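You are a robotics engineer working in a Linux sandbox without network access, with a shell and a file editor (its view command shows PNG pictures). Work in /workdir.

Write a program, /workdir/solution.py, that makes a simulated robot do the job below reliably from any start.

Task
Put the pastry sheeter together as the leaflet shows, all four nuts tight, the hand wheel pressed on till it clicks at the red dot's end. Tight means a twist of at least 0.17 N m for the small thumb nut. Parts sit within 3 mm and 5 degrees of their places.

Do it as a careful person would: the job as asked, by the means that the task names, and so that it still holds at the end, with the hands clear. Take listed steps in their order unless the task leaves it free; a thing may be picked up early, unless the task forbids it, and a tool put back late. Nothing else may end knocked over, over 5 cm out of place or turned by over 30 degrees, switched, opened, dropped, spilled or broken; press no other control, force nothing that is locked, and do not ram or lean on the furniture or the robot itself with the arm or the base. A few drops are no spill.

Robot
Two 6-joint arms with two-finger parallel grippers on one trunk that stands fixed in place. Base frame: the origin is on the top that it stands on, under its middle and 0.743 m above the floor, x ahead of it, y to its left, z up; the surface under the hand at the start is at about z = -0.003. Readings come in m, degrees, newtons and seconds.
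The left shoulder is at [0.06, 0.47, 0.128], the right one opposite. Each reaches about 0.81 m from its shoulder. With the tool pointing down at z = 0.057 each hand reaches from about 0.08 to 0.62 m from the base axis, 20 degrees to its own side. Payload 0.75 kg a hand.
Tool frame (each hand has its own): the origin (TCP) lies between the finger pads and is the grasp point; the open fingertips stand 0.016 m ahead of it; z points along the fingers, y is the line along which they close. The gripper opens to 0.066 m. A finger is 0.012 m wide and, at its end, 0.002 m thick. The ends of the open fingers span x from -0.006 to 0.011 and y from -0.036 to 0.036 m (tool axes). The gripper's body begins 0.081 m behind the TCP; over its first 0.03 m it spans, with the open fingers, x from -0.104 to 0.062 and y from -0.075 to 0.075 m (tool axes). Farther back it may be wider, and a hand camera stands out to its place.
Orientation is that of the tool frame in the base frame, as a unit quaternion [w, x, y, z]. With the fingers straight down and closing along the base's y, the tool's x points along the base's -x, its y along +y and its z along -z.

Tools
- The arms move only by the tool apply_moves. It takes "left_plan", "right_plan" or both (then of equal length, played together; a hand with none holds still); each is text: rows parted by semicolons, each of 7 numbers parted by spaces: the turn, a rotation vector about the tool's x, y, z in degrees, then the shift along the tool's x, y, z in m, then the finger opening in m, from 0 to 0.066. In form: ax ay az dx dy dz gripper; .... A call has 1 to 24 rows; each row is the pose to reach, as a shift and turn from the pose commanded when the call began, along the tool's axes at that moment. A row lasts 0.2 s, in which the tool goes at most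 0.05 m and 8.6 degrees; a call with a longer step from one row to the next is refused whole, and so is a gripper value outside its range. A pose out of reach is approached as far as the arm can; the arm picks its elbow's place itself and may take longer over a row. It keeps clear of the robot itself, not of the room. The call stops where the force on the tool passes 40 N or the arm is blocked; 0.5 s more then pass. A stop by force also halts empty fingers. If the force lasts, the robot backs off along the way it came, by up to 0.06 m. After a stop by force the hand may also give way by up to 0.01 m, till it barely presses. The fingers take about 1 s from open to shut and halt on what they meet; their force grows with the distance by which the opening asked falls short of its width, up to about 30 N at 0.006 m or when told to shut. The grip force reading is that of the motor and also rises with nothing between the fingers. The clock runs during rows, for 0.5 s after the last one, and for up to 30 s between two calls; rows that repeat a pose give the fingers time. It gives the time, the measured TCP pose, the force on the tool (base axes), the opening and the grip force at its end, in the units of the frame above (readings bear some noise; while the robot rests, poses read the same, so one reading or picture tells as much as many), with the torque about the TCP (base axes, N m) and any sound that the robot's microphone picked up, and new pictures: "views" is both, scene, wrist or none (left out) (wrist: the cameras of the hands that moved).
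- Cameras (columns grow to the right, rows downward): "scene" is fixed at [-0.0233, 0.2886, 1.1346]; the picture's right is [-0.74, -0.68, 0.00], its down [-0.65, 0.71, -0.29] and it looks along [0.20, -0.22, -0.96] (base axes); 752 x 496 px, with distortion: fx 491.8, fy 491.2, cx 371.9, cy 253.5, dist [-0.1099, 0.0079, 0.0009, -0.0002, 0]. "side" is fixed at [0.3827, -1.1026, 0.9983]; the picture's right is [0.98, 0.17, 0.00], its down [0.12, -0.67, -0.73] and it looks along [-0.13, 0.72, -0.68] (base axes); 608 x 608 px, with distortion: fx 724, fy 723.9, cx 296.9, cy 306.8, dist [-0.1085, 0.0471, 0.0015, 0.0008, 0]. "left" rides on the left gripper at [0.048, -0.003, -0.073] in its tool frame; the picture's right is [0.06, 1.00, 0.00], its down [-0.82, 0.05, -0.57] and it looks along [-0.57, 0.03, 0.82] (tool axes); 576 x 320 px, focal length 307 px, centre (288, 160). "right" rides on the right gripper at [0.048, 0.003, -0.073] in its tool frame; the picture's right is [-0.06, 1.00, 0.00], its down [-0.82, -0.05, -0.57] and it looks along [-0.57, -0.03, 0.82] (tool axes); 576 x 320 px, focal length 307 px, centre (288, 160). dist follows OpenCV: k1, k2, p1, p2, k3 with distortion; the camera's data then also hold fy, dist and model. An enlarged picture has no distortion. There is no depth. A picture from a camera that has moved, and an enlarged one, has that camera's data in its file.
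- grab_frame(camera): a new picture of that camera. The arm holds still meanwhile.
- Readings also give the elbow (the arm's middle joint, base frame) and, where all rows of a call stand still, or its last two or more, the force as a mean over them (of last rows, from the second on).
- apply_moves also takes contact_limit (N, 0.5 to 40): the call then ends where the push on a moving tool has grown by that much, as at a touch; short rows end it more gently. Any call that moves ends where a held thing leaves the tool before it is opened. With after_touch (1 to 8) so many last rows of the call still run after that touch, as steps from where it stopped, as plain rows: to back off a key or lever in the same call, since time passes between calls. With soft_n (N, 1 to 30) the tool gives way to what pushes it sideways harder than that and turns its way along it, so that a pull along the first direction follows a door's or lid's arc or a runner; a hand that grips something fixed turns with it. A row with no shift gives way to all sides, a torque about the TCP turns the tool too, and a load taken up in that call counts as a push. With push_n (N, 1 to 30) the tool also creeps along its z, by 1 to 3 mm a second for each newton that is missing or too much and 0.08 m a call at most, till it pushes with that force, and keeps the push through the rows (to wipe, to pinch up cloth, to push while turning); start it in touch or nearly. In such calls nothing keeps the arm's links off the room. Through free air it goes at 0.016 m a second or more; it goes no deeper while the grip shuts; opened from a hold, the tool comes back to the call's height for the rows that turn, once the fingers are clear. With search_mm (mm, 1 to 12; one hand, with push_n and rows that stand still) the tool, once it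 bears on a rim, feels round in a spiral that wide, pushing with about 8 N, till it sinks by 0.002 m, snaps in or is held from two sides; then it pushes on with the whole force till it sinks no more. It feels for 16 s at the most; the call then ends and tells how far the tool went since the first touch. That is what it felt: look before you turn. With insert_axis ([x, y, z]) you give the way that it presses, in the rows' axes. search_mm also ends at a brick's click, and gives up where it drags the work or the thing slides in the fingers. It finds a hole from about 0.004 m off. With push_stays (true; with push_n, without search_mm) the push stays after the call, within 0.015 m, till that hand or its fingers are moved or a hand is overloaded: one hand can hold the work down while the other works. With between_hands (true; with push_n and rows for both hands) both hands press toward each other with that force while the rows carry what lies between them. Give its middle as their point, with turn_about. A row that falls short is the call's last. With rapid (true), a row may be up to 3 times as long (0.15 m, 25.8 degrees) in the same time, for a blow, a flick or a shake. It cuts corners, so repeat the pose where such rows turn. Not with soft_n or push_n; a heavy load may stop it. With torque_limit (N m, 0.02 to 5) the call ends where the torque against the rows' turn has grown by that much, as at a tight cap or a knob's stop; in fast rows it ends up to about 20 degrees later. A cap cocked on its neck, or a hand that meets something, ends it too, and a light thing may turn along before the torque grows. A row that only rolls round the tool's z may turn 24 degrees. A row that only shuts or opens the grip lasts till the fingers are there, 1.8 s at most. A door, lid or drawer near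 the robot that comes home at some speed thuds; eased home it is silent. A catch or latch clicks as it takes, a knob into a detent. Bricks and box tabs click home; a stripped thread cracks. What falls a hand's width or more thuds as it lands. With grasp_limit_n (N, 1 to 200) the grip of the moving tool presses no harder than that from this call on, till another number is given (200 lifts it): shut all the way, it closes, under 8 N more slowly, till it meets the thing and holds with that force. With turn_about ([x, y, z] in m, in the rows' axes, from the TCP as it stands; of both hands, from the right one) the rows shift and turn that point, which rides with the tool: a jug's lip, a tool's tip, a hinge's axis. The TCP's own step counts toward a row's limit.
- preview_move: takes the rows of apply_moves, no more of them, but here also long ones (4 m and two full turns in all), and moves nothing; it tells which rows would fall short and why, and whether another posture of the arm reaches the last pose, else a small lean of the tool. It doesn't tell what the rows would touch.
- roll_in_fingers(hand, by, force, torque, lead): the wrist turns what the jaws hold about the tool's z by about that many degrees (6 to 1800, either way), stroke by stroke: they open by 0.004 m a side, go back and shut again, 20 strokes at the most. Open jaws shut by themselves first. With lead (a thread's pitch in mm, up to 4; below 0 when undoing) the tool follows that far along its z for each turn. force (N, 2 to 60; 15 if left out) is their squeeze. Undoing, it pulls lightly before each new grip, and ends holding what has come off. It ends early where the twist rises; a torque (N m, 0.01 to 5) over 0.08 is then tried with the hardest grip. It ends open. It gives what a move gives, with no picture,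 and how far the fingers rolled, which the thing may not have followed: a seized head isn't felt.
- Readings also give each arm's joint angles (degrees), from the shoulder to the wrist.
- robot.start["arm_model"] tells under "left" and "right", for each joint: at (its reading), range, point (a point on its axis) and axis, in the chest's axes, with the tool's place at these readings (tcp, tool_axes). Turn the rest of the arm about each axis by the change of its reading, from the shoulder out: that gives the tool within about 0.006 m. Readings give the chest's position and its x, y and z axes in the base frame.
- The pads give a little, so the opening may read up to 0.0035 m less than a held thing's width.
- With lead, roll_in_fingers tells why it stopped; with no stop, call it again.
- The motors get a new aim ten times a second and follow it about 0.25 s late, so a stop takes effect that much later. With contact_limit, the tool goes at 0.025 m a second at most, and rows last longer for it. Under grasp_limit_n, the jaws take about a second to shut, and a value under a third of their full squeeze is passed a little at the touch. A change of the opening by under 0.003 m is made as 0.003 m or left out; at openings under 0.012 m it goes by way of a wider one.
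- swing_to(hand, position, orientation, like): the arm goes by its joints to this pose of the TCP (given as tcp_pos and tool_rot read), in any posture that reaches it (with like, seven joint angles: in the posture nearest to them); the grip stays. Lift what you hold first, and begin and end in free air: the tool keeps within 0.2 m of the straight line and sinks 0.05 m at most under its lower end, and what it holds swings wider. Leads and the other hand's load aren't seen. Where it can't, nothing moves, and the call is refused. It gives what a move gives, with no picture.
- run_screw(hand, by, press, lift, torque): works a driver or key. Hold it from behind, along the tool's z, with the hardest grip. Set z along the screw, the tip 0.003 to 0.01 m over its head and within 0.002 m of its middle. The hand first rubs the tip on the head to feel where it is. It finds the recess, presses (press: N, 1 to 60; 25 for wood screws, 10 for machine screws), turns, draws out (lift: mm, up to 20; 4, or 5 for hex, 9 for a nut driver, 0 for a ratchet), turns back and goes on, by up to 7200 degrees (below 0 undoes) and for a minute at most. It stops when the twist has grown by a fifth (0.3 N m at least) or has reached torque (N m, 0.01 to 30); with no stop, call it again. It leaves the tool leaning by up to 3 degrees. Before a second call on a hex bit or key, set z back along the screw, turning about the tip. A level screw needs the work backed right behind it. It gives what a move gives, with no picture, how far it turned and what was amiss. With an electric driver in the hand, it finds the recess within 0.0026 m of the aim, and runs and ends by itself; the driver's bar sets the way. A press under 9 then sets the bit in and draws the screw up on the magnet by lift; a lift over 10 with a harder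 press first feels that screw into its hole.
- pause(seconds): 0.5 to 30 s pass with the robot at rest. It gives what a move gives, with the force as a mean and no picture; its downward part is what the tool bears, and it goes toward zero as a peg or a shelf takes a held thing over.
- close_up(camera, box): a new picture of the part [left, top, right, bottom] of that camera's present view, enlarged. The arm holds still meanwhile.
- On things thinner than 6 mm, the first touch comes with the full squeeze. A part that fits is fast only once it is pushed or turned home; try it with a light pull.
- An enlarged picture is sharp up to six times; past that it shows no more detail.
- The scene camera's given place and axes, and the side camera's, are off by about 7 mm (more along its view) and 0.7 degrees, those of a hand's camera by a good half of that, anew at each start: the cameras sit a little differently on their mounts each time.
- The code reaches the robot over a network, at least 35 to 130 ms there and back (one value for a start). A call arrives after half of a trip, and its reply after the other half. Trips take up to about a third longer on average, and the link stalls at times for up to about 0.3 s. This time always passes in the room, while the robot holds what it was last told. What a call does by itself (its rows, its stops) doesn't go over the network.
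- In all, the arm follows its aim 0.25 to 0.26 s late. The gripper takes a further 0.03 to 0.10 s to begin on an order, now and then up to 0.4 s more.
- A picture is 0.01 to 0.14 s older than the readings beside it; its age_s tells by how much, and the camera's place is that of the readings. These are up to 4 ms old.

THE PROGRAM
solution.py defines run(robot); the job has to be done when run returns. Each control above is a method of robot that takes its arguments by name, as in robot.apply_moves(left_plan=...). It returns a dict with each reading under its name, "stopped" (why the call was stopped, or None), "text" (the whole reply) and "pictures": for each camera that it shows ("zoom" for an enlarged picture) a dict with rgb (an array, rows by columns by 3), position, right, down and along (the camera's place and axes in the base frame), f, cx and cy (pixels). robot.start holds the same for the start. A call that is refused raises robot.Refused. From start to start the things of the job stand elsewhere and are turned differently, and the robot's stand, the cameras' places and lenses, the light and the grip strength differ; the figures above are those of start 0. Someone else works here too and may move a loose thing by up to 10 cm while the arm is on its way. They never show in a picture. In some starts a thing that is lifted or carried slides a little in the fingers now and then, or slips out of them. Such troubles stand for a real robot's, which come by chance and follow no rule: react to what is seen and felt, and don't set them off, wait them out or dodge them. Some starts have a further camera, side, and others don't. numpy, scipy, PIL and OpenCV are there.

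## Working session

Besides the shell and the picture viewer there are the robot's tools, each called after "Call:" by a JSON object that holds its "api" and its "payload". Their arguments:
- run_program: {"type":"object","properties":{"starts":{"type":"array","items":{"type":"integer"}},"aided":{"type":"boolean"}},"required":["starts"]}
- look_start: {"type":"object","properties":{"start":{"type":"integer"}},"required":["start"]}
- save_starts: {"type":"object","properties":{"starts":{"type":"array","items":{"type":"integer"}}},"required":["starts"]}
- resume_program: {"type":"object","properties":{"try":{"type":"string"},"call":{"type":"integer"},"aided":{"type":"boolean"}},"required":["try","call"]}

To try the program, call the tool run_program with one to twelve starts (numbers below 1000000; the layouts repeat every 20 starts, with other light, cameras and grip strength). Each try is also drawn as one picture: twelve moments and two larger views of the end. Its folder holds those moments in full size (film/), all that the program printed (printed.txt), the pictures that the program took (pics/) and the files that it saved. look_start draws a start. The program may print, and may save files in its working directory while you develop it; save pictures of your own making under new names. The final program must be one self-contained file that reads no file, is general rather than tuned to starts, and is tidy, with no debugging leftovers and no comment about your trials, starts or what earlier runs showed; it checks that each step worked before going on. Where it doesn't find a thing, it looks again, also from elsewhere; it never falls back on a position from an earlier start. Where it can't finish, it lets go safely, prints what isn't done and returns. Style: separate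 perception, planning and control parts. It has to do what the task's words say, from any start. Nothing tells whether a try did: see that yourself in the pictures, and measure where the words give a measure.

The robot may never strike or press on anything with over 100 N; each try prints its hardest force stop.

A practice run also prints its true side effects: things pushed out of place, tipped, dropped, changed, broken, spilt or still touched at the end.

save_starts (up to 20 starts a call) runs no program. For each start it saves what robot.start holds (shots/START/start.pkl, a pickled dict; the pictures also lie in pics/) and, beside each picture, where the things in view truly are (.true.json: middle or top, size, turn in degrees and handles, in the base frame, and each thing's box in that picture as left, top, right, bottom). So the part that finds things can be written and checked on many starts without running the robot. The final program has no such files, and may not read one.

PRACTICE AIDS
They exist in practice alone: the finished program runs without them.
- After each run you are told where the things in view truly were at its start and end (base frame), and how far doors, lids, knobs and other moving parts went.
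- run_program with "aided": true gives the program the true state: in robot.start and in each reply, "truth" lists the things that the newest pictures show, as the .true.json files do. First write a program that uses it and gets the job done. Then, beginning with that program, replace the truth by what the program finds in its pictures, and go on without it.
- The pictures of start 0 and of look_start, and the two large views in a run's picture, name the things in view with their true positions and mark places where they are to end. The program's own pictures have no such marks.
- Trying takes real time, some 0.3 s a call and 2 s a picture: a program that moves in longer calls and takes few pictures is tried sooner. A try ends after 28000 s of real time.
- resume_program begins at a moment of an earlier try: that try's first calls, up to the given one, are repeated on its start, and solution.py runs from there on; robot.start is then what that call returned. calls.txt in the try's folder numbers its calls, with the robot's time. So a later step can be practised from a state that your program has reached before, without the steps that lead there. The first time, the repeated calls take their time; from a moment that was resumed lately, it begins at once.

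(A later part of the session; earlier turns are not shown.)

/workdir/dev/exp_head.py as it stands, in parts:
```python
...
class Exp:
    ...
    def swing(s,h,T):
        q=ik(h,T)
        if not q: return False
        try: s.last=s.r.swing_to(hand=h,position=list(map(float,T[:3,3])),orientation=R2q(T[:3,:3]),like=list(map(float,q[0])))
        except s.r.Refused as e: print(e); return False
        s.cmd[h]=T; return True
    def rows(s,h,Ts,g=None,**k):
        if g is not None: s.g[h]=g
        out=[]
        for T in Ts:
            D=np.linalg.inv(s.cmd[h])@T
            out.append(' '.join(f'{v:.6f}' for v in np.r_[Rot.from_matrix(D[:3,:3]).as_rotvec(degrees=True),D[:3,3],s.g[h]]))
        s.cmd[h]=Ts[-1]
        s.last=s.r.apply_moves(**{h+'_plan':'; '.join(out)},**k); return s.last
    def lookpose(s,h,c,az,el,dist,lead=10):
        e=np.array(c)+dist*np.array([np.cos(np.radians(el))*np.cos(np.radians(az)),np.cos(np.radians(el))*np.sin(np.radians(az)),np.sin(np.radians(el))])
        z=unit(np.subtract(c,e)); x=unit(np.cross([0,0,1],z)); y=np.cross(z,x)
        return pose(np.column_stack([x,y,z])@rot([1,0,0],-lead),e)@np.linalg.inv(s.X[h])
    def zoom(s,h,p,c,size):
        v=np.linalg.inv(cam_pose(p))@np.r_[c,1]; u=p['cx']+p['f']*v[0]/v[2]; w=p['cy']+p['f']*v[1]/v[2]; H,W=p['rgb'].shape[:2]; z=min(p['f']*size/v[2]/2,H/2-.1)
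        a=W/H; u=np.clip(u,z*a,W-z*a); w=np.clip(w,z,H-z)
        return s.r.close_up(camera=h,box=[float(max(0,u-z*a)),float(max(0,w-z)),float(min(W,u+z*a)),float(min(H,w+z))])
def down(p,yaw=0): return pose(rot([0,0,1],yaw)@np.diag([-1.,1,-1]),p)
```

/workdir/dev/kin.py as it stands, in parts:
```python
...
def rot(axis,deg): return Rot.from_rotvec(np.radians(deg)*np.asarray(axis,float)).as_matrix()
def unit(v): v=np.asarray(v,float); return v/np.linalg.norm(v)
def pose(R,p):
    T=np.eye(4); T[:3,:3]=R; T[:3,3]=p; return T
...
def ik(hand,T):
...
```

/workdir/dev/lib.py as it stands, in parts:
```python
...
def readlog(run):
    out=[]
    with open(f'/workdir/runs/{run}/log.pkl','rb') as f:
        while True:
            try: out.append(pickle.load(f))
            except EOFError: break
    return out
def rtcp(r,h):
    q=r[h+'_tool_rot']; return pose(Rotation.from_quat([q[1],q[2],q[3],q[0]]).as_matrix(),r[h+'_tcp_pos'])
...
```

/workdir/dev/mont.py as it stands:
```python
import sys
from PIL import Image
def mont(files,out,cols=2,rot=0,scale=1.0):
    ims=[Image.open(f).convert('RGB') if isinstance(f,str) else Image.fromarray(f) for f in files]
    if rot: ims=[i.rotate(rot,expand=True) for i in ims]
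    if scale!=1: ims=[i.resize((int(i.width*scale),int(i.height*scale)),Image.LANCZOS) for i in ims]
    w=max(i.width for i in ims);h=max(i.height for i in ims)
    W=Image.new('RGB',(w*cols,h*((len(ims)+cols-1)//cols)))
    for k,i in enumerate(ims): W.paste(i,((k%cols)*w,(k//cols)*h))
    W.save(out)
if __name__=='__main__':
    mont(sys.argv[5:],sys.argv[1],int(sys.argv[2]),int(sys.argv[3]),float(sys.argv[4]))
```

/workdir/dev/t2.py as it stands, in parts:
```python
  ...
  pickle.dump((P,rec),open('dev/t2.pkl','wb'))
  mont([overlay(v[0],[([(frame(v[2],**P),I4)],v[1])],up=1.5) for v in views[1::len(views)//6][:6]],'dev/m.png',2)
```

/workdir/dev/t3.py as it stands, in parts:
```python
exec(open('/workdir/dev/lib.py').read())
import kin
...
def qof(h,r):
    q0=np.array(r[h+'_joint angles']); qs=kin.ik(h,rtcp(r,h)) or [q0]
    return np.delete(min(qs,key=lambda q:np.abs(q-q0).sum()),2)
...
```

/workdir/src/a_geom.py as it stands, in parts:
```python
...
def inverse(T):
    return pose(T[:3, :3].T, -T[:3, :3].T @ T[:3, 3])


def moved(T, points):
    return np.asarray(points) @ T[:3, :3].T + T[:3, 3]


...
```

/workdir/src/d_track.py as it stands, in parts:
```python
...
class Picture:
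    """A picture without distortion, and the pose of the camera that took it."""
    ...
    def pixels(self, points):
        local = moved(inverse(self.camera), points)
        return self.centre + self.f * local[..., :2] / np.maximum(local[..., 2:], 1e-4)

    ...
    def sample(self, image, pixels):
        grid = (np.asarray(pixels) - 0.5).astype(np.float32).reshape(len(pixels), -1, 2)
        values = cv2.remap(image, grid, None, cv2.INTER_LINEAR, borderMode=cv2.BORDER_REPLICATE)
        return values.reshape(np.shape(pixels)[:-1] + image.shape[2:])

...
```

```bash
cd /workdir; cat > dev/t4.py <<'EOF'
__name__='x'
exec(open('/workdir/dev/t3.py').read())
def qT(h,T,q0):
    qs=kin.ik(h,T)
    return np.delete(min(qs,key=lambda q:np.abs(np.delete(q,2)-q0).sum()),2) if qs else q0*np.nan
for run,h in (('006_start10','left'),('006_start0','right')):
    R=[x for x in rec if x[0]==run and x[1][1]==h and x[1][0]!='zoom']
    X0=np.mean([inverse(rtcp(x[2],h))@x[3] for x in R],0); print(X0[:3].round(4).tolist())
    for x in (R[10:] if h=='left' else R[10:22]):
        q=qof(h,x[2]); qc=qT(h,x[1][2],q); qt=qT(h,x[3]@inverse(X0),q)
        print(x[1][3:],q,qc-q,qt-q)
EOF
python3 dev/t4.py
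```

```text
[[0.0597, -0.8162, -0.5747, 0.0466], [0.9982, 0.0491, 0.034, -0.0021], [0.0004, -0.5757, 0.8177, -0.0747]]
() [64.14 24.71 64.7  -2.86 83.49 12.75] [-0.17 -0.39 -1.12  0.37 -0.1  -0.63] [-0.04 -0.06  0.14  0.11 -0.23 -0.11]
() [ 59.78  24.93  61.74   1.33  87.56 -14.66] [-0.14 -0.59 -1.27  0.13  0.27 -0.47] [ 0.05 -0.03  0.07 -0.07 -0.05  0.03]
() [ 43.72   9.04  89.6   21.65  67.21 -59.82] [-0.17 -1.64 -0.02  0.39 -0.21 -0.11] [ 0.05 -0.02 -0.04 -0.07  0.    0.09]
() [ 43.4   26.52  66.29  23.21  82.28 -78.82] [-0.36 -0.44 -1.04  0.42 -0.07 -0.55] [-0.03 -0.01 -0.01  0.03 -0.05 -0.23]
(0, 1) [ 62.52  35.35  43.92  -0.31 100.1    9.07] [ 0.12 -0.63 -0.83 -0.2   0.16  0.08] [-0.   -0.    0.03  0.02 -0.06 -0.01]
(0, 2) [ 62.52  35.35  43.92  -0.31 100.1    9.07] [ 0.02 -0.47 -1.12 -0.2   0.28 -0.02] [-0.    0.    0.03  0.02 -0.05 -0.01]
(0, 3) [ 62.49  35.38  43.89  -0.25 100.2    9.06] [-0.05 -0.33 -1.37 -0.26  0.31 -0.1 ] [ 0.02  0.05 -0.05 -0.05  0.03  0.01]
(0, 4) [ 62.49  35.43  43.85  -0.25 100.18   9.06] [-0.15 -0.23 -1.62 -0.26  0.45 -0.2 ] [ 0.01  0.08 -0.13 -0.05  0.1   0.  ]
(0, 6) [ 62.34  35.74  43.33  -0.24 100.4    8.91] [-0.2  -0.2  -1.68 -0.26  0.49 -0.25] [ 0.02  0.14 -0.27 -0.05  0.21  0.01]
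(0, 5) [ 62.33  35.88  43.01  -0.24 100.58   8.89] [-0.08 -0.51 -1.06 -0.26  0.18 -0.14] [ 0.01  0.06 -0.11 -0.05  0.06  0.02]
(0, 4) [ 62.33  35.96  42.87  -0.24 100.64   8.89] [ 0.02 -0.75 -0.63 -0.26 -0.01 -0.04] [ 0.01  0.01 -0.01 -0.05 -0.05  0.02]
(0, 3) [ 62.37  36.1   42.67  -0.31 100.6    8.93] [ 0.07 -1.06 -0.15 -0.2  -0.09  0.03] [-0.03 -0.17  0.28  0.01 -0.2  -0.03]
(0, 2) [ 62.37  36.    42.94  -0.31 100.44   8.93] [ 0.17 -1.12 -0.13 -0.2  -0.05  0.13] [-0.03 -0.09  0.13  0.01 -0.06 -0.02]
(0, 0) [62.36 35.84 44.06 -0.3  99.88  9.07] [ 0.38 -1.28 -0.7  -0.22  0.27  0.18] [ 0.    0.19 -0.32  0.02  0.18  0.02]
(1, 1) [62.35 36.03 44.17 -0.26 99.85  9.08] [ 0.33 -1.77 -0.27 -0.26  0.08  0.13] [ 0.01 -0.07  0.08 -0.05 -0.05  0.01]
(1, 2) [62.35 35.99 44.25 -0.26 99.8   9.07] [ 0.29 -2.03  0.17 -0.26 -0.1   0.08] [ 0.02 -0.03  0.01 -0.05 -0.01  0.02]
(1, 3) [62.34 35.9  44.77 -0.28 99.53  9.06] [ 0.24 -2.24  0.16 -0.23 -0.05  0.04] [ 0.    0.05 -0.14 -0.01  0.16  0.02]
(1, 4) [62.33 35.49 45.43 -0.28 99.28  9.05] [ 0.2  -2.12  0.   -0.23 -0.01  0.  ] [ 0.01  0.07 -0.13  0.    0.15  0.03]
(1, 6) [62.33 34.73 46.72 -0.28 98.75  9.06] [ 0.1  -1.94 -0.29 -0.23  0.1  -0.1 ] [ 0.03  0.07 -0.16 -0.02  0.14  0.03]
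(1, 5) [62.35 34.9  46.45 -0.34 99.17  9.07] [ 0.12 -1.82 -0.52 -0.17 -0.11 -0.06] [-0.   -0.13  0.16  0.05 -0.15  0.02]
(1, 4) [62.35 34.84 46.37 -0.34 99.3   9.06] [ 0.18 -1.47 -0.94 -0.18 -0.03 -0.01] [ 0.01 -0.08  0.11  0.04 -0.09  0.04]
(1, 3) [62.34 34.88 45.84 -0.28 99.48  9.06] [ 0.24 -1.22 -0.91 -0.23  0.01  0.05] [ 0.03 -0.1   0.18 -0.01 -0.13  0.05]
(1, 2) [62.31 34.74 45.33 -0.2  99.65  9.04] [ 0.33 -0.78 -0.92 -0.31  0.06  0.12] [ 0.03  0.04 -0.08 -0.09  0.03  0.03]
(1, 0) [62.37 34.92 44.79 -0.34 99.83  9.07] [ 0.37 -0.36 -1.42 -0.18  0.32  0.18] [-0.01  0.11 -0.26  0.04  0.12  0.02]
(2, 1) [ 62.35  35.01  44.35  -0.31 100.01   9.06] [ 0.39 -0.38 -1.31 -0.21  0.39  0.19] [-0.03  0.07 -0.13  0.03  0.14 -0.01]
(2, 2) [ 62.35  35.19  43.81  -0.34 100.54   9.05] [ 0.39 -0.48 -1.1  -0.18  0.12  0.2 ] [-0.01 -0.05  0.14  0.05 -0.12  0.01]
(2, 3) [ 62.37  35.21  43.61  -0.34 100.71   9.07] [ 0.37 -0.42 -1.24 -0.18  0.2   0.18] [-0.01  0.05 -0.12  0.04  0.07  0.01]
(2, 4) [ 62.36  35.19  43.63  -0.34 100.71   9.06] [ 0.38 -0.32 -1.6  -0.18  0.46  0.18] [-0.    0.08 -0.16  0.04  0.09  0.02]
(2, 6) [ 62.37  35.58  42.41  -0.34 101.55   9.06] [ 0.37 -0.53 -1.07 -0.18  0.14  0.18] [-0.02  0.03 -0.    0.04 -0.07  0.05]
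(2, 5) [ 62.36  35.46  42.62  -0.31 101.3    9.06] [ 0.38 -0.5  -0.93 -0.21  0.13  0.18] [-0.01  0.17 -0.25  0.02  0.16  0.05]
(2, 4) [ 62.35  35.49  42.58  -0.29 101.14   9.06] [ 0.39 -0.62 -0.55 -0.23  0.03  0.19] [-0.01  0.15 -0.24  0.    0.14  0.05]
(2, 3) [ 62.35  35.57  42.44  -0.29 101.2    9.06] [ 0.39 -0.78 -0.07 -0.23 -0.29  0.19] [-0.01  0.07 -0.1   0.01  0.02  0.05]
(2, 2) [ 62.32  35.68  42.34  -0.26 101.03   9.04] [ 0.42 -0.97  0.37 -0.26 -0.37  0.21] [ 0.01 -0.01  0.04 -0.03 -0.06  0.05]
(2, 0) [ 62.37  35.56  43.28  -0.36 100.28   9.07] [ 0.37 -1.    0.09 -0.16 -0.13  0.19] [-0.01  0.08 -0.11  0.06  0.08  0.05]
[[-0.0602, -0.8166, -0.574, 0.0481], [0.9982, -0.0494, -0.0343, 0.0021], [-0.0003, -0.5751, 0.8181, -0.0723]]
() [ 77.11  30.38  59.24 -14.88  88.07  71.3 ] [ 0.22 -1.91 -0.08 -0.31  0.06 -0.3 ] [-0.03 -0.01  0.01  0.04  0.02 -0.06]
() [ 78.63  13.44  82.41 -16.36  74.11  53.11] [ 0.26 -1.57 -0.06 -0.29 -0.04 -0.4 ] [-0.01 -0.02  0.03 -0.    0.01 -0.06]
() [67.96 14.19 73.43 -3.44 84.97 16.19] [-0.11 -0.43 -1.22  0.31  0.13 -0.3 ] [ 0.04  0.02 -0.09  0.    0.09 -0.07]
() [ 62.93  29.75  55.74   0.    94.51 -11.48] [-0.15 -0.45 -1.07  0.22 -0.01 -0.56] [-0.02 -0.01  0.02  0.01 -0.07 -0.05]
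() [ 62.18  41.32  29.24  -2.15 114.02 -36.08] [-0.3  -0.64 -0.91  0.02  0.   -0.55] [-0.01 -0.05  0.11 -0.02 -0.09 -0.14]
() [ 40.29  20.43  72.2   23.39  84.25 -81.4 ] [-0.16 -2.08  0.55  0.59 -0.61 -0.61] [ 0.   -0.02  0.08  0.05 -0.07 -0.03]
() [ 52.86  40.29  38.6    9.97 101.8  -88.07] [ 0.17 -0.06 -2.01 -0.17  0.67 -0.14] [ 0.    0.05 -0.09 -0.04  0.05  0.08]
(0, 1) [64.74 30.59 55.43 -0.5  94.09 11.21] [ 0.18 -1.7  -0.53 -0.01  0.24  0.24] [-0.01 -0.12  0.2   0.06 -0.13  0.01]
(0, 2) [64.7  30.53 55.53 -0.43 94.14 11.18] [ 0.1  -1.52 -0.82 -0.08  0.27  0.16] [ 0.01 -0.02  0.06 -0.   -0.03  0.02]
(0, 3) [64.7  30.53 55.53 -0.43 94.14 11.18] [-0.   -1.41 -1.01 -0.08  0.34  0.06] [ 0.01 -0.02  0.06 -0.   -0.02  0.02]
(0, 4) [64.76 30.54 55.47 -0.45 94.34 11.24] [-0.16 -1.3  -1.15 -0.05  0.21 -0.1 ] [-0.03 -0.01  0.03 -0.02 -0.04 -0.02]
(0, 6) [64.75 30.57 54.9  -0.5  94.63 11.22] [-0.36 -1.1  -0.97  0.01  0.08 -0.29] [-0.01 -0.08  0.09  0.06 -0.05  0.02]
```

```bash
cd /workdir; cat >> dev/exp_head.py <<'EOF'
def fk(h,q):
    s=1 if h=='right' else -1
    sh=lambda p:pose(np.eye(3),p); Z=lambda a:pose(rot([0,0,1],a),[0,0,0]); Y=lambda a:pose(rot([0,1,0],a),[0,0,0])
    return sh([0.06,-0.47*s,0.128])@Z(s*q[0])@Y(q[1])@sh([0.05955,0,0.3])@Y(q[2])@sh([0,0,0.3])@Z(s*q[3])@Y(q[4])@sh([0,0,0.1998])@Z(s*q[5])
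EOF
cat dev/kin.py dev/exp_head.py > solution.py; cat >> solution.py <<'EOF'
def run(robot):
    E=Exp(robot); rng=np.random.default_rng(0)
    home={'left':down([0.3,0.47,0.3]),'right':down([0.3,-0.47,0.3])}
    for h in home: E.swing(h,home[h])
    h='right'
    for pi,p in enumerate(([0.4,-0.08,0.19],[0.3,-0.3,0.12])):
        T=down(p,30); E.swing(h,T); q0=np.delete(ik(h,T)[0],2)
        seq=list(np.arange(0,2.1,0.25))+[2,2,2]+list(np.arange(1.75,-2.1,-0.25))+[-2,-2]+[2,2,-2,-2,0,0]
        for d in seq:
            q=q0+d*np.array([.5,1,-1,.5,.5,.5]); E.r.tag=('stair',h,q,pi,d)
            E.rows(h,[fk(h,q)])
        q=q0.copy()
        for i in range(60):
            qn=q0+rng.uniform(-1,1,6)*np.array([.7,1.5,1.5,.8,.8,.8]); n=[1,3,6][i%3]; E.r.tag=('rand',h,qn,pi,n)
            E.rows(h,[fk(h,q+(qn-q)*(j+1)/n) for j in range(n)]); q=qn
        for i in range(10):
            qn=q0+rng.uniform(-1,1,6)*2; E.r.tag=('dither',h,qn,pi,0)
            E.rows(h,[fk(h,qn+a*np.array([.5,1.2,-1.2,.5,.6,.7])) for a in (1,-.85,.7,-.55,.4,-.25,.1,0)]); q=qn
EOF
cat > dev/t5.py <<'EOF'
__name__='x'
exec(open('/workdir/dev/t3.py').read())
L=readlog(sys.argv[1])
for n,kw,r,tag in L:
    if tag and (tag[0]=='stair' and tag[3]==0 or tag[0]=='dither'):
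        q=qof(tag[1],r); print(tag[0][0],'%5.2f'%tag[4],np.delete(r['right_joint angles'],2),tag[2]-q,r['right_ft_force'])
EOF
```

```text
(no output)
```

Call:
{"api": "run_program", "payload": {"starts": [0], "aided": true}}

```text
start 0: the program ran to its end; ended at 260 s after 216 calls; force stops 0; side effects: none; picture: runs/007_start0/film.png
truly, at the start (base frame, m): sheeter frame middle [0.304, 0.019, 0.057], turned 77.0 degrees; flour pan middle [0.368, 0.251, 0.003], turned 101.0 degrees; brass bearing middle [0.403, -0.157, 0.005], turned -148.0 degrees; brass bearing middle [0.226, -0.429, 0.005], turned -28.0 degrees; blue gap block middle [0.141, -0.154, 0.015], turned 168.0 degrees; blue gap block middle [0.263, -0.53, 0.015], turned 116.0 degrees; black bearing middle [0.543, -0.331, 0.008], turned 10.0 degrees; black bearing middle [0.407, -0.314, 0.008], turned 71.0 degrees; steel drive roller middle [0.111, 0.271, 0.019], turned -34.0 degrees; white upper roller middle [0.171, 0.242, 0.019], turned 146.0 degrees; clamp bar middle [0.307, -0.167, 0.002], turned -83.0 degrees; feed board middle [0.48, 0.247, 0.02], turned 91.0 degrees; clamp bar middle [0.461, -0.159, 0.002], turned -179.0 degrees; feed board middle [0.362, 0.475, 0.02], turned -165.0 degrees; finger guard middle [0.141, -0.023, 0.019], turned -101.0 degrees; small thumb nut middle [0.335, -0.232, 0.004], turned -125.0 degrees
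truly, at the end (base frame, m): sheeter frame middle [0.304, 0.019, 0.057], turned 77.0 degrees; flour pan middle [0.368, 0.251, 0.003], turned 101.0 degrees; brass bearing middle [0.403, -0.157, 0.005], turned -148.0 degrees; brass bearing middle [0.226, -0.429, 0.005], turned -28.0 degrees; blue gap block middle [0.141, -0.154, 0.015], turned 168.0 degrees; blue gap block middle [0.263, -0.53, 0.015], turned 116.0 degrees; black bearing middle [0.543, -0.331, 0.008], turned 10.0 degrees; black bearing middle [0.407, -0.314, 0.008], turned 71.0 degrees; steel drive roller middle [0.111, 0.271, 0.019], turned -34.0 degrees; white upper roller middle [0.171, 0.242, 0.019], turned 146.0 degrees; clamp bar middle [0.307, -0.167, 0.002], turned -83.0 degrees; feed board middle [0.48, 0.247, 0.02], turned 91.0 degrees; clamp bar middle [0.461, -0.159, 0.002], turned -179.0 degrees; feed board middle [0.362, 0.475, 0.02], turned -165.0 degrees; finger guard middle [0.141, -0.023, 0.019], turned -101.0 degrees; small thumb nut middle [0.335, -0.232, 0.004], turned -125.0 degrees
```

```bash
cd /workdir; python3 dev/t5.py 007_start0
```

```text
s  0.00 [ 49.   36.1  45.4   0.  100.3  18.5] [-0.14 -0.77 -0.63  0.09 -0.31  0.37] [-4.8, -4.3, -3.0]
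s  0.25 [ 49.   36.2  45.4   0.  100.3  18.7] [ 0.02 -0.68 -0.71  0.15 -0.3   0.3 ] [-4.4, -5.5, -2.3]
s  0.50 [ 49.   36.2  45.4   0.  100.1  18.8] [ 0.12 -0.46 -0.97  0.34 -0.03  0.4 ] [-2.8, -4.5, -1.2]
s  0.75 [49.  36.3 45.4  0.1 99.9 18.8] [ 0.24 -0.25 -1.33  0.27  0.37  0.49] [-2.4, -4.4, -0.8]
s  1.00 [ 49.1  36.8  45.1   0.4 100.3  18.9] [ 0.28 -0.5  -1.18  0.17  0.05  0.49] [-3.9, -4.5, -2.4]
s  1.25 [ 49.3  37.   44.9   0.4 100.3  19.1] [ 0.22 -0.56 -1.09  0.22  0.05  0.43] [-4.6, -6.2, -1.5]
s  1.50 [ 49.5  37.1  44.8   0.5 100.3  19.3] [ 0.08 -0.43 -1.21  0.33  0.17  0.28] [-4.0, -5.1, -2.9]
s  1.75 [ 49.5  37.4  44.4   0.6 100.7  19.4] [ 0.27 -0.36 -1.28  0.17  0.08  0.42] [-2.7, -3.7, -1.2]
s  2.00 [ 49.8  37.4  44.4   0.7 100.5  19.6] [ 0.17 -0.16 -1.47  0.35  0.29  0.33] [-2.7, -3.6, -1.4]
s  2.00 [ 49.8  37.5  44.4   0.7 100.5  19.6] [ 0.18 -0.25 -1.47  0.28  0.27  0.22] [-3.6, -4.8, -2.4]
s  2.00 [ 49.8  37.5  44.4   0.7 100.5  19.6] [ 0.18 -0.25 -1.47  0.28  0.27  0.22] [-4.1, -5.5, -2.0]
s  2.00 [ 49.8  37.5  44.4   0.7 100.5  19.6] [ 0.18 -0.25 -1.47  0.28  0.27  0.22] [-4.2, -5.1, -2.6]
s  1.75 [ 49.8  37.5  44.4   0.7 100.5  19.6] [ 0.05 -0.5  -1.22  0.15  0.15  0.09] [-3.0, -3.0, -0.6]
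s  1.50 [ 49.8  37.5  44.4   0.7 100.7  19.6] [-0.15 -0.8  -0.85  0.15 -0.26 -0.09] [-4.5, -5.1, -2.1]
s  1.25 [ 49.8  37.5  44.2   0.7 100.9  19.6] [-0.22 -0.95 -0.61  0.   -0.32 -0.05] [-3.8, -4.6, -2.2]
s  1.00 [ 49.7  37.5  44.2   0.5 100.4  19.6] [-0.28 -1.09 -0.59 -0.05  0.19 -0.21] [0.3, 1.4, 0.6]
s  0.75 [ 49.6  37.5  44.2   0.5 100.5  19.4] [-0.31 -1.56  0.07 -0.05 -0.36 -0.22] [1.1, 2.7, 0.1]
s  0.50 [49.5 37.5 44.8  0.3 99.9 19.4] [-0.34 -1.7  -0.47 -0.    0.24 -0.22] [3.6, 4.7, 1.7]
s  0.25 [ 49.2  37.5  44.8   0.3 100.1  19.1] [-0.2  -2.   -0.13 -0.15 -0.19 -0.08] [1.4, 2.5, 0.8]
s  0.00 [ 49.1  37.4  44.9   0.1 100.   19.1] [-0.22 -2.04 -0.07 -0.08 -0.05 -0.21] [4.6, 6.4, 1.6]
s -0.25 [49.  37.2 45.1  0.1 99.9 18.9] [-0.21 -2.2   0.15 -0.2  -0.24 -0.2 ] [5.9, 6.6, 1.6]
s -0.50 [48.9 36.7 45.6 -0.1 99.5 18.9] [-0.25 -2.01 -0.07 -0.13 -0.04 -0.33] [4.9, 6.4, 2.2]
s -0.75 [48.8 36.6 45.7 -0.1 99.6 18.7] [-0.22 -2.12 -0.03 -0.25 -0.1  -0.18] [3.7, 5.9, 1.8]
s -1.00 [48.6 36.1 46.3 -0.4 99.1 18.6] [-0.23 -1.91 -0.26 -0.11  0.18 -0.27] [2.9, 5.4, 0.7]
s -1.25 [48.5 36.1 46.3 -0.5 99.4 18.5] [-0.23 -2.06 -0.16 -0.01 -0.19 -0.23] [4.0, 5.0, 0.5]
s -1.50 [48.5 35.9 46.5 -0.6 99.2 18.4] [-0.34 -2.1  -0.18 -0.1   0.01 -0.34] [4.1, 5.2, -0.1]
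s -1.75 [48.3 35.5 46.9 -0.7 98.8 18.3] [-0.26 -1.92 -0.37 -0.13  0.25 -0.25] [5.2, 5.8, 1.5]
s -2.00 [48.2 35.1 47.3 -0.8 98.8 18.2] [-0.28 -1.89 -0.29 -0.25  0.01 -0.26] [4.7, 5.6, 1.4]
s -2.00 [48.2 35.1 47.3 -0.8 98.8 18.2] [-0.28 -1.89 -0.31 -0.25  0.03 -0.26] [6.6, 5.3, 2.0]
s -2.00 [48.2 35.1 47.3 -0.8 98.8 18.2] [-0.28 -1.89 -0.31 -0.25  0.03 -0.26] [4.4, 6.0, 3.0]
s  2.00 [ 50.   37.6  44.4   0.7 100.6  19.9] [-0.04 -0.22 -1.65  0.37  0.37  0.02] [-5.3, -5.4, -1.5]
s  2.00 [ 50.   37.8  44.2   0.8 100.7  19.9] [-0.11 -0.41 -1.39  0.2   0.27 -0.08] [-3.4, -4.7, -1.9]
s -2.00 [48.1 35.5 46.7 -0.8 99.  18.2] [-0.14 -2.26  0.27 -0.15 -0.25 -0.47] [4.7, 5.0, 2.4]
s -2.00 [48.  35.3 47.1 -0.8 98.9 18.2] [-0.13 -1.98 -0.23 -0.15 -0.02 -0.35] [4.2, 5.3, 1.5]
s  0.00 [48.8 35.6 46.3 -0.1 99.6 18.4] [ 0.13 -0.32 -1.5   0.13  0.36  0.42] [-4.6, -4.6, -2.2]
s  0.00 [48.8 35.7 46.2 -0.1 99.7 18.4] [ 0.14 -0.43 -1.31  0.07  0.18  0.42] [-4.7, -4.7, -2.1]
d  0.00 [50.3 36.6 45.5 -0.9 98.  17.1] [-0.07 -0.99 -0.71 -0.05  0.17 -0.16] [-0.4, -0.5, -1.4]
d  0.00 [49.4 35.6 47.6 -1.6 99.8 18.4] [-0.14 -1.62 -0.7   0.09 -0.11 -0.01] [-2.3, -0.4, -1.7]
d  0.00 [47.8 36.8 46.5  0.7 98.3 18.3] [ 0.01 -0.51 -1.17  0.25 -0.04 -0.05] [-4.7, -5.2, -2.0]
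d  0.00 [ 49.1  36.3  44.3  -1.2 101.2  17.8] [-0.08 -1.41 -1.1  -0.09  0.32 -0.32] [0.6, 1.2, -0.7]
d  0.00 [ 50.4  37.1  45.7  -0.3 101.1  19.5] [-0.04 -0.47 -1.29  0.13  0.09  0.06] [-4.5, -5.6, -1.8]
d  0.00 [ 50.4  37.3  46.5   1.6 101.1  17.8] [-0.15 -1.07 -0.74  0.1  -0.02 -0.21] [0.0, -0.3, 0.7]
d  0.00 [50.1 35.  46.2 -0.5 98.4 20.6] [-0.15 -1.38 -1.59  0.08  0.32  0.12] [-1.0, -1.1, -1.9]
d  0.00 [47.3 34.6 45.5  1.8 98.8 20.4] [-0.06 -1.27 -1.38  0.23  0.17 -0.21] [0.0, 0.1, -0.9]
d  0.00 [ 47.6  36.3  47.3   1.  101.6  19.4] [-0.02 -0.68 -0.52 -0.09  0.15 -0.29] [-0.9, -1.4, 0.1]
d  0.00 [ 51.   37.6  46.6   1.5 100.5  18.6] [-0.14 -0.98 -0.6   0.08 -0.14 -0.3 ] [-0.9, -0.8, -0.3]
d  0.00 [ 35.6  -7.  120.3   0.1  67.9   5.4] [ 15.26  43.56 -74.26   1.58  32.46  12.76] [1.3, 2.6, -0.2]
d  0.00 [ 34.8  -9.2 122.3  -1.   66.9   4.9] [-0.1  -0.89 -0.17 -0.09 -0.04 -0.12] [0.4, 0.5, 0.7]
d  0.00 [ 37.1  -8.2 120.8  -0.8  69.9   4.8] [ 0.   -0.53 -0.69  0.01 -0.24 -0.08] [-1.0, -0.9, -0.8]
d  0.00 [ 33.9  -6.9 121.6  -0.6  66.8   5. ] [-0.26 -0.59 -0.34  0.18 -0.05 -0.17] [0.6, 1.6, 0.3]
d  0.00 [ 35.1  -5.6 122.    0.3  66.6   6. ] [-0.07 -0.49 -0.18  0.2  -0.11  0.  ] [-1.4, 1.0, 0.4]
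d  0.00 [ 36.4  -9.1 120.6  -0.7  68.2   6.1] [-0.03 -0.71 -0.77 -0.01 -0.06 -0.22] [0.1, -0.6, -0.5]
d  0.00 [ 34.2  -7.7 122.4  -1.9  67.4   4.7] [-0.14 -0.55 -0.02 -0.08 -0.16 -0.  ] [0.8, -0.2, 0.6]
d  0.00 [ 35.   -6.2 121.    1.3  68.1   5.1] [-0.09 -0.45 -0.83  0.3   0.05 -0.2 ] [-1.9, -0.6, -0.7]
d  0.00 [ 34.3  -6.  121.2  -1.1  66.5   3.9] [-0.01 -0.77 -0.22 -0.02 -0.19 -0.24] [0.1, 0.9, -0.9]
d  0.00 [ 36.9  -7.8 122.    1.5  66.6   3.6] [ 0.06 -0.74 -0.31  0.05  0.03 -0.17] [0.6, -0.1, 1.3]
d  0.00 [ 34.2  -6.5 119.2   0.1  66.5   6.4] [-0.17 -0.52 -0.73  0.09  0.08  0.01] [-0.8, 0.3, -0.9]
```

```bash
cd /workdir; cat dev/kin.py dev/exp_head.py > solution.py; cat >> solution.py <<'EOF'
def run(robot):
    np.set_printoptions(precision=2,suppress=True,linewidth=200)
    E=Exp(robot); rng=np.random.default_rng(0)
    home={'left':down([0.3,0.47,0.3]),'right':down([0.3,-0.47,0.3])}
    for h in home: E.swing(h,home[h])
    h='right'; out=open('out.txt','w')
    T=down([0.58,-0.47,0.19],0); E.swing(h,T); q0=np.delete(ik(h,T)[0],2)
    def at(d):
        U=T.copy(); U[:3,3]+=np.array(d)/1000; return U
    for name,d,n in (('still',0,6),('.02',.02,6),('.1',.1,6),('.3',.3,6),('1',1,6),('1one',1,1),('1ramp',1,-6)):
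        E.rows(h,[fk(h,q0+a*np.array([.5,1.2,-1.2,.5,.6,.7])) for a in (1,-.85,.7,-.55,.4,-.25,.1,0)])
        F=[];P=[];Q=[]
        for i in range(12):
            U=at([0,0,d*(i%2)])
            r=E.rows(h,[U]*n if n>0 else [at([0,0,d*((i%2)*a+(1-i%2)*(1-a))]) for a in (.2,.4,.6,.8,1)])
            if n<6: r=E.r.pause(seconds=1)
            F.append(r['right_ft_force']);P.append((np.array(r['right_tcp_pos'])-T[:3,3])*1000);Q.append(r['right_joint angles'])
        print(name,'\n Fx',np.array(F)[:,0],'\n Fy',np.array(F)[:,1],'\n Fz',np.array(F)[:,2],'\n x',np.array(P)[:,0],'\n y',np.array(P)[:,1],'\n z',np.array(P)[:,2],'\n q5',np.array(Q)[:,5],file=out)
    print(r['text'],file=out)
EOF
```

```text
(no output)
```

Call:
{"api": "run_program", "payload": {"starts": [0], "aided": true}}

```text
start 0: the program ran to its end; ended at 194 s after 118 calls; force stops 0; side effects: none; picture: runs/008_start0/film.png
truly, at the start (base frame, m): sheeter frame middle [0.304, 0.019, 0.057], turned 77.0 degrees; flour pan middle [0.368, 0.251, 0.003], turned 101.0 degrees; brass bearing middle [0.403, -0.157, 0.005], turned -148.0 degrees; brass bearing middle [0.226, -0.429, 0.005], turned -28.0 degrees; blue gap block middle [0.141, -0.154, 0.015], turned 168.0 degrees; blue gap block middle [0.263, -0.53, 0.015], turned 116.0 degrees; black bearing middle [0.543, -0.331, 0.008], turned 10.0 degrees; black bearing middle [0.407, -0.314, 0.008], turned 71.0 degrees; steel drive roller middle [0.111, 0.271, 0.019], turned -34.0 degrees; white upper roller middle [0.171, 0.242, 0.019], turned 146.0 degrees; clamp bar middle [0.307, -0.167, 0.002], turned -83.0 degrees; feed board middle [0.48, 0.247, 0.02], turned 91.0 degrees; clamp bar middle [0.461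, -0.159, 0.002], turned -179.0 degrees; feed board middle [0.362, 0.475, 0.02], turned -165.0 degrees; finger guard middle [0.141, -0.023, 0.019], turned -101.0 degrees; small thumb nut middle [0.335, -0.232, 0.004], turned -125.0 degrees
truly, at the end (base frame, m): sheeter frame middle [0.304, 0.019, 0.057], turned 77.0 degrees; flour pan middle [0.368, 0.251, 0.003], turned 101.0 degrees; brass bearing middle [0.403, -0.157, 0.005], turned -148.0 degrees; brass bearing middle [0.226, -0.429, 0.005], turned -28.0 degrees; blue gap block middle [0.141, -0.154, 0.015], turned 168.0 degrees; blue gap block middle [0.263, -0.53, 0.015], turned 116.0 degrees; black bearing middle [0.543, -0.331, 0.008], turned 10.0 degrees; black bearing middle [0.407, -0.314, 0.008], turned 71.0 degrees; steel drive roller middle [0.111, 0.271, 0.019], turned -34.0 degrees; white upper roller middle [0.171, 0.242, 0.019], turned 146.0 degrees; clamp bar middle [0.307, -0.167, 0.002], turned -83.0 degrees; feed board middle [0.48, 0.247, 0.02], turned 91.0 degrees; clamp bar middle [0.461, -0.159, 0.002], turned -179.0 degrees; feed board middle [0.362, 0.475, 0.02], turned -165.0 degrees; finger guard middle [0.141, -0.023, 0.019], turned -101.0 degrees; small thumb nut middle [0.335, -0.232, 0.004], turned -125.0 degrees
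```

```bash
cd /workdir; cat runs/008_start0/out.txt
```

```text
still 
 Fx [-4.4 -3.9 -4.6 -4.6 -2.7 -4.3 -3.3 -4.3 -4.2 -3.9 -3.9 -4.2] 
 Fy [-0.6 -1.  -0.8  0.1  1.1  0.1  0.   0.  -0.1 -0.5  0.  -0.8] 
 Fz [-2.5 -1.6 -1.2 -2.7 -1.9 -1.5 -1.7 -1.5 -1.9 -1.3 -1.  -1.8] 
 x [-1.1 -1.1 -1.1 -1.1 -1.1 -1.1 -1.1 -1.1 -1.1 -1.1 -1.1 -1.1] 
 y [-0.1 -0.1 -0.1 -0.1 -0.1 -0.1 -0.1 -0.1 -0.1 -0.1 -0.1 -0.1] 
 z [-14.1 -14.1 -14.1 -14.1 -14.1 -14.1 -14.1 -14.1 -14.1 -14.1 -14.1 -14.1] 
 q5 [100.8 100.8 100.8 100.8 100.8 100.8 100.8 100.8 100.8 100.8 100.8 100.8]
.02 
 Fx [-2.6 -3.2 -3.2 -2.9 -1.4 -2.8 -2.4 -3.2 -2.1 -2.7 -2.4 -1.8] 
 Fy [-0.5  0.5  0.6 -0.9 -0.4  0.   0.1 -0.1 -0.1  0.  -0.4  0.2] 
 Fz [-0.5 -1.8 -1.9 -2.5 -0.8 -1.4 -2.1 -1.2 -1.4 -1.4 -1.  -1.1] 
 x [-0.7 -0.7 -0.7 -0.7 -0.7 -0.7 -0.7 -0.7 -0.7 -0.7 -0.7 -0.7] 
 y [0.1 0.1 0.1 0.1 0.1 0.1 0.1 0.1 0.1 0.1 0.1 0.1] 
 z [-14.  -14.  -14.  -14.  -13.9 -13.9 -13.9 -13.9 -13.9 -13.9 -13.9 -13.9] 
 q5 [100.9 100.9 100.9 100.9 100.9 100.9 100.9 100.9 100.9 100.9 100.9 100.9]
.1 
 Fx [ 0.8 -0.7 -0.8 -0.8 -0.4 -0.2 -2.2 -1.9 -1.  -1.8 -1.4 -4. ] 
 Fy [-0.3  0.3  0.5  0.1 -0.7 -0.3 -0.2 -0.5 -0.7  0.2  0.9 -0.1] 
 Fz [-0.1 -0.8 -0.1 -0.2 -0.9 -1.2 -0.2 -0.9 -0.5 -0.6 -1.6 -1.9] 
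 x [-0.6 -0.6 -0.6 -0.6 -0.6 -0.6 -0.6 -0.6 -0.6 -0.6 -0.6 -1. ] 
 y [-0.1 -0.1 -0.1 -0.1 -0.1 -0.1 -0.1 -0.1 -0.1 -0.1 -0.1 -0.1] 
 z [-15.4 -15.4 -15.4 -15.4 -15.4 -15.4 -15.4 -15.4 -15.3 -15.3 -15.3 -15.2] 
 q5 [100.7 100.7 100.7 100.7 100.7 100.7 100.6 100.6 100.6 100.6 100.6 100.8]
.3 
 Fx [5.9 6.  4.6 6.5 5.9 5.9 4.9 6.  6.1 6.1 5.5 6.1] 
 Fy [-0.8 -0.1 -0.6 -0.2 -0.2 -0.6  0.3  0.   0.2 -0.2  0.7  0.2] 
 Fz [1.6 1.6 1.7 1.9 1.3 1.1 0.6 1.2 2.2 1.  1.9 1.3] 
 x [1.1 1.1 1.1 1.1 1.1 1.1 1.1 1.1 1.1 1.1 1.1 1.1] 
 y [0. 0. 0. 0. 0. 0. 0. 0. 0. 0. 0. 0.] 
 z [-13.8 -13.8 -13.8 -13.8 -13.8 -13.8 -13.8 -13.8 -13.8 -13.8 -13.8 -13.8] 
 q5 [100.5 100.5 100.5 100.5 100.5 100.5 100.5 100.5 100.5 100.5 100.5 100.5]
1 
 Fx [ 5.5  3.7  3.8  5.1  4.8  4.8  6.6  0.6  4.8 -2.8  4.1  1.1] 
 Fy [ 0.   0.   0.6 -0.1 -0.1 -0.4 -0.4 -0.6  0.2  0.6 -1.9  0.3] 
 Fz [ 2.2  0.3  1.4  0.4  2.1 -0.1  2.2 -1.7  1.5 -1.9  1.9  0.8] 
 x [ 0.9  0.8  0.8  0.8  0.8  0.8  0.8 -0.3  0.6 -0.5  0.6 -0.4] 
 y [0.5 0.5 0.5 0.5 0.5 0.5 0.4 0.4 0.7 0.6 0.6 0.6] 
 z [-16.2 -16.2 -16.2 -16.2 -16.2 -16.2 -17.  -16.9 -17.1 -17.  -17.  -16.8] 
 q5 [100.1 100.1 100.1 100.1 100.1 100.1 100.  100.4 100.2 100.4 100.2 100.4]
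1one 
 Fx [-1.2 -3.7 -1.  -1.3  0.9  0.5  2.4 -2.4 -2.7 -2.3 -1.9 -3.4] 
 Fy [-0.6 -0.1  0.6 -0.4  0.5  0.4  0.6  0.5  0.4 -1.3 -0.1 -0.2] 
 Fz [-1.  -1.6 -0.6 -2.3 -0.3 -1.2 -0.4 -1.9 -1.6 -2.3 -1.6 -2.5] 
 x [-0.8 -1.4 -0.9 -1.  -0.5 -0.5 -0.2 -0.9 -0.9 -0.9 -0.9 -0.9] 
 y [0.6 0.5 0.5 0.5 0.7 0.7 0.7 0.7 0.7 0.7 0.7 0.3] 
 z [-17.8 -17.1 -17.1 -17.1 -17.1 -17.1 -17.1 -17.  -17.  -17.  -17.  -15.6] 
 q5 [100.4 100.6 100.5 100.5 100.4 100.4 100.3 100.5 100.5 100.5 100.5 100.6]
1ramp 
 Fx [ 0.4 -4.   0.7  0.9  1.3  1.1  0.8  0.8  1.7  1.2  1.1  1.3] 
 Fy [ 0.3 -0.3  0.1 -0.1  0.1 -0.5  0.2  0.4  0.1  0.4  1.2 -0.3] 
 Fz [-0.6 -1.2  0.4 -0.3  0.8 -0.6  0.9  0.  -0.1 -0.8 -0.2 -0.5] 
 x [-0.4 -0.9 -0.4 -0.4 -0.4 -0.4 -0.4 -0.4 -0.4 -0.4 -0.4 -0.4] 
 y [0.1 0.1 0.1 0.1 0.1 0.1 0.1 0.1 0.1 0.1 0.1 0.1] 
 z [-16.1 -15.6 -15.6 -15.6 -15.6 -15.6 -15.6 -15.6 -15.6 -15.6 -15.6 -15.6] 
 q5 [100.4 100.6 100.5 100.5 100.5 100.5 100.5 100.5 100.5 100.5 100.5 100.5]
time_s: 193.8
left_tcp_pos: [0.3016, 0.4692, 0.2959]
left_tool_rot: [-0.009, -0.001, 1.0, 0.0]
left_ft_force: [2.2, -0.8, 1.6]
left_mean force: [1.95, -0.17, 1.45]
left_moment: [-0.02, 0.04, 0.04]
left_gripper_width: 0.066
left_grip_force: 0.1
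left_joint angles: [0.3, -20.2, 0.0, 97.6, 0.0, 103.6, 0.3]
left_elbow: [0.012, 0.4701, 0.4301]
right_tcp_pos: [0.5796, -0.4699, 0.1744]
right_tool_rot: [-0.017, 0.002, 1.0, 0.0]
right_ft_force: [1.3, -0.3, -0.5]
right_mean force: [1.22, -0.1, 0.05]
right_moment: [0.03, 0.01, -0.02]
right_gripper_width: 0.066
right_grip_force: 0.1
right_joint angles: [0.0, 37.5, 0.0, 44.0, 0.0, 100.5, 0.2]
right_elbow: [0.2901, -0.47, 0.3298]
chest position: [0.0002, -0.0, 0.1282]
chest axes: [[1.0, 0.0, 0.0], [0.0, 1.0, 0.0], [0.0, 0.0, 1.0]]
```

```bash
cd /workdir; cat dev/kin.py dev/exp_head.py > solution.py; cat >> solution.py <<'EOF'
def run(robot):
    np.set_printoptions(precision=2,suppress=True,linewidth=200)
    E=Exp(robot); rng=np.random.default_rng(0); out=open('out.txt','w')
    home={'left':down([0.3,0.47,0.3]),'right':down([0.3,-0.47,0.3])}
    for h in home: E.swing(h,home[h])
    h='right'; side=robot.start['pictures']['side']
    p=np.array([0.42,-0.52,0.2]); v=unit(p-side['position']); z=unit(np.array([0.5,0,-1])-v*(v@[0.5,0,-1]))
    for name,x in (('x',-v),('y',np.cross(v,z)),('y2',-np.cross(v,z))):
        T=pose(np.column_stack([x,np.cross(z,x),z]),p)
        if not E.swing(h,T): continue
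        E.r.tag=('grip',h,name); E.zoom('side',side,p-0.09*z,0.29); E.r.tag=None
    for h in home:
        E.swing(h,down([0.42,-0.47 if h=='right' else 0.4,0.12],0))
        for g in (0.066,0.05,0.035,0.02,0.0,0.066):
            E.r.tag=('fing',h,g); E.rows(h,[E.cmd[h]]*3,g=g,views='wrist'); print(g,E.last[h+'_gripper_width'],E.last[h+'_grip_force'],file=out)
            E.r.tag=('fingz',h,g); E.r.close_up(camera=h,box=[144,70,432,230])
        E.r.tag=None; E.swing(h,home[h])
    th=robot.start['truth']+[dict(name='wheel',centre=[0.175,-0.285,0.035],size=[.07,.07,.07])]
    done=set()
    for t in th[1:]:
        if t['name'] in done: continue
        done.add(t['name'])
        c=t['centre']; h='left' if c[1]>0 else 'right'; n=0
        for _ in range(300):
            T=E.lookpose(h,c,rng.uniform(0,360),rng.uniform(35,80),rng.uniform(0.17,0.24)+max(t['size'])*0.4,13)
            if T[2,3]<0.14 or T[0,3]>0.45 or np.hypot(*T[:2,3])<0.17 or not ik(h,T): continue
            q=ik(h,T)[0]
            if abs(q[4])>45 or q[5]<20 or not E.swing(h,T): continue
            E.r.tag=('part',h,t['name']); pic=E.r.grab_frame(camera=h)['pictures'][h]
            E.r.tag=('partz',h,t['name']); E.zoom(h,pic,c,max(t['size'])*0.7+0.045); E.r.tag=None
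            n+=1
            if n==6: break
        E.swing(h,home[h])
    h='right'; W=pose(rot([0,0,1],77),[0.304,0.019,-0.003])
    a=(W@[-0.108,0,0.02,1])[:3]; T=down(a+[0,0,0.15],77); E.swing(h,T); E.rows(h,[T],g=0)
    E.rows(h,[down(a-0.01*W[:3,0]+[0,0,dz],77) for dz in (.12,.09,.06,.04,.02,.015,.012)])
    for i in range(16):
        r=E.rows(h,[down(a+W[:3,0]*(i*0.003-0.01)+[0,0,0.012],77)]*3,views='scene')
        print(i,r['right_tcp_pos'],r['right_ft_force'],r['stopped'],r['truth'][0]['centre'],file=out)
        if r['stopped']: print(r['text'],file=out); break
EOF
```

```text
(no output)
```

Call:
{"api": "run_program", "payload": {"starts": [0], "aided": true}}

```text
start 0: the program ran to its end; ended at 240 s after 246 calls; force stops 0; side effects: sh frame is still touched; picture: runs/009_start0/film.png
truly, at the start (base frame, m): sheeter frame middle [0.304, 0.019, 0.057], turned 77.0 degrees; flour pan middle [0.368, 0.251, 0.003], turned 101.0 degrees; brass bearing middle [0.403, -0.157, 0.005], turned -148.0 degrees; brass bearing middle [0.226, -0.429, 0.005], turned -28.0 degrees; blue gap block middle [0.141, -0.154, 0.015], turned 168.0 degrees; blue gap block middle [0.263, -0.53, 0.015], turned 116.0 degrees; black bearing middle [0.543, -0.331, 0.008], turned 10.0 degrees; black bearing middle [0.407, -0.314, 0.008], turned 71.0 degrees; steel drive roller middle [0.111, 0.271, 0.019], turned -34.0 degrees; white upper roller middle [0.171, 0.242, 0.019], turned 146.0 degrees; clamp bar middle [0.307, -0.167, 0.002], turned -83.0 degrees; feed board middle [0.48, 0.247, 0.02], turned 91.0 degrees; clamp bar middle [0.461, -0.159, 0.002], turned -179.0 degrees; feed board middle [0.362, 0.475, 0.02], turned -165.0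 degrees; finger guard middle [0.141, -0.023, 0.019], turned -101.0 degrees; small thumb nut middle [0.335, -0.232, 0.004], turned -125.0 degrees
truly, at the end (base frame, m): sheeter frame middle [0.313, 0.04, 0.057], turned 78.0 degrees; flour pan middle [0.368, 0.251, 0.003], turned 101.0 degrees; brass bearing middle [0.403, -0.157, 0.005], turned -148.0 degrees; brass bearing middle [0.226, -0.429, 0.005], turned -28.0 degrees; blue gap block middle [0.141, -0.154, 0.015], turned 168.0 degrees; blue gap block middle [0.263, -0.53, 0.015], turned 116.0 degrees; black bearing middle [0.543, -0.331, 0.008], turned 10.0 degrees; black bearing middle [0.407, -0.314, 0.008], turned 71.0 degrees; steel drive roller middle [0.111, 0.271, 0.019], turned -34.0 degrees; white upper roller middle [0.171, 0.242, 0.019], turned 146.0 degrees; clamp bar middle [0.307, -0.167, 0.002], turned -83.0 degrees; feed board middle [0.48, 0.247, 0.02], turned 91.0 degrees; clamp bar middle [0.461, -0.159, 0.002], turned -179.0 degrees; feed board middle [0.362, 0.475, 0.02], turned -165.0 degrees; finger guard middle [0.141, -0.023, 0.019], turned -101.0 degrees; small thumb nut middle [0.335, -0.232, 0.004], turned -125.0 degrees
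```

```bash
cd /workdir; cat runs/009_start0/out.txt | head -34; cat > dev/t6.py <<'EOF'
exec(open('/workdir/dev/lib.py').read())
L=readlog('009_start0'); ims=[];f=[]
for n,kw,r,tag in L:
    if 'left_tcp_pos' in r: last=r
    if tag and tag[0]=='grip' and r.get('pictures'):
        p=Picture(r['pictures']['zoom']); T=rtcp(last,'right'); ax=1 if tag[2]=='x' else 0
        u,v=np.meshgrid(np.arange(-120,120,1/3),np.arange(-230,40,1/3)); P=np.zeros(u.shape+(3,)); P[...,ax]=u*MM; P[...,2]=v*MM
        im=p.sample(p.rgb,p.pixels(moved(T,P))); im=(255*(im/255)**0.55).astype(np.uint8)
        for a in range(-120,120,20): cv2.line(im,((a+120)*3,0),((a+120)*3,999),(0,255,255),1); cv2.putText(im,str(a),((a+120)*3,12),0,.4,(0,0,255))
        for a in range(-220,40,20): cv2.line(im,(0,(a+230)*3),(999,(a+230)*3),(0,255,255),1); cv2.putText(im,str(a),(0,(a+230)*3),0,.4,(0,0,255))
        ims.append(im)
    if tag and tag[0]=='fing' and tag[1]=='right' and tag[2] in (0.066,0.035,0.02,0): f.append((255*(r['pictures']['right']['rgb']/255)**0.55).astype(np.uint8))
mont(ims[:2],'dev/m.png',2); mont(f[:4],'dev/m2.png',2)
EOF
python3 dev/t6.py
```

```text
0.066 0.066 0.1
0.05 0.0499 0.0
0.035 0.035 0.1
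0.02 0.02 0.1
0.0 0.0 23.1
0.066 0.066 0.0
0.066 0.066 0.1
0.05 0.0499 0.1
0.035 0.035 0.0
0.02 0.02 0.0
0.0 0.0 23.1
0.066 0.066 0.1
0 [0.2757, -0.0966, 0.0265] [-0.2, 1.3, 0.8] None [0.304, 0.019, 0.057]
1 [0.2748, -0.0979, 0.0226] [-0.9, -2.3, 1.1] None [0.304, 0.019, 0.057]
2 [0.2756, -0.0964, 0.022] [-1.4, -2.4, 0.1] None [0.304, 0.019, 0.057]
3 [0.2773, -0.0936, 0.0214] [-1.8, -3.0, 0.1] None [0.304, 0.019, 0.057]
4 [0.2777, -0.0932, 0.0216] [-4.0, -8.6, 2.4] None [0.304, 0.019, 0.057]
5 [0.2771, -0.0943, 0.0221] [-9.9, -19.5, 6.9] None [0.304, 0.019, 0.057]
6 [0.2793, -0.0927, 0.0225] [-10.8, -21.8, 6.1] None [0.305, 0.021, 0.057]
7 [0.282, -0.0912, 0.0229] [-9.4, -23.9, 8.3] None [0.306, 0.023, 0.057]
8 [0.2842, -0.0874, 0.0241] [-9.3, -20.1, 8.1] None [0.307, 0.023, 0.057]
9 [0.2845, -0.0878, 0.0246] [-13.0, -26.3, 10.7] None [0.307, 0.023, 0.057]
10 [0.286, -0.0858, 0.0245] [-12.0, -27.6, 12.1] None [0.308, 0.026, 0.057]
11 [0.2874, -0.0829, 0.0247] [-12.3, -28.3, 11.1] None [0.309, 0.029, 0.057]
12 [0.2887, -0.0804, 0.0246] [-11.5, -29.7, 12.4] None [0.31, 0.031, 0.057]
13 [0.2899, -0.0773, 0.0246] [-10.4, -27.1, 11.8] None [0.311, 0.034, 0.057]
14 [0.2912, -0.074, 0.0246] [-10.9, -27.3, 11.7] None [0.312, 0.037, 0.057]
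15 [0.292, -0.0714, 0.0247] [-10.9, -27.5, 11.3] None [0.313, 0.04, 0.057]
```

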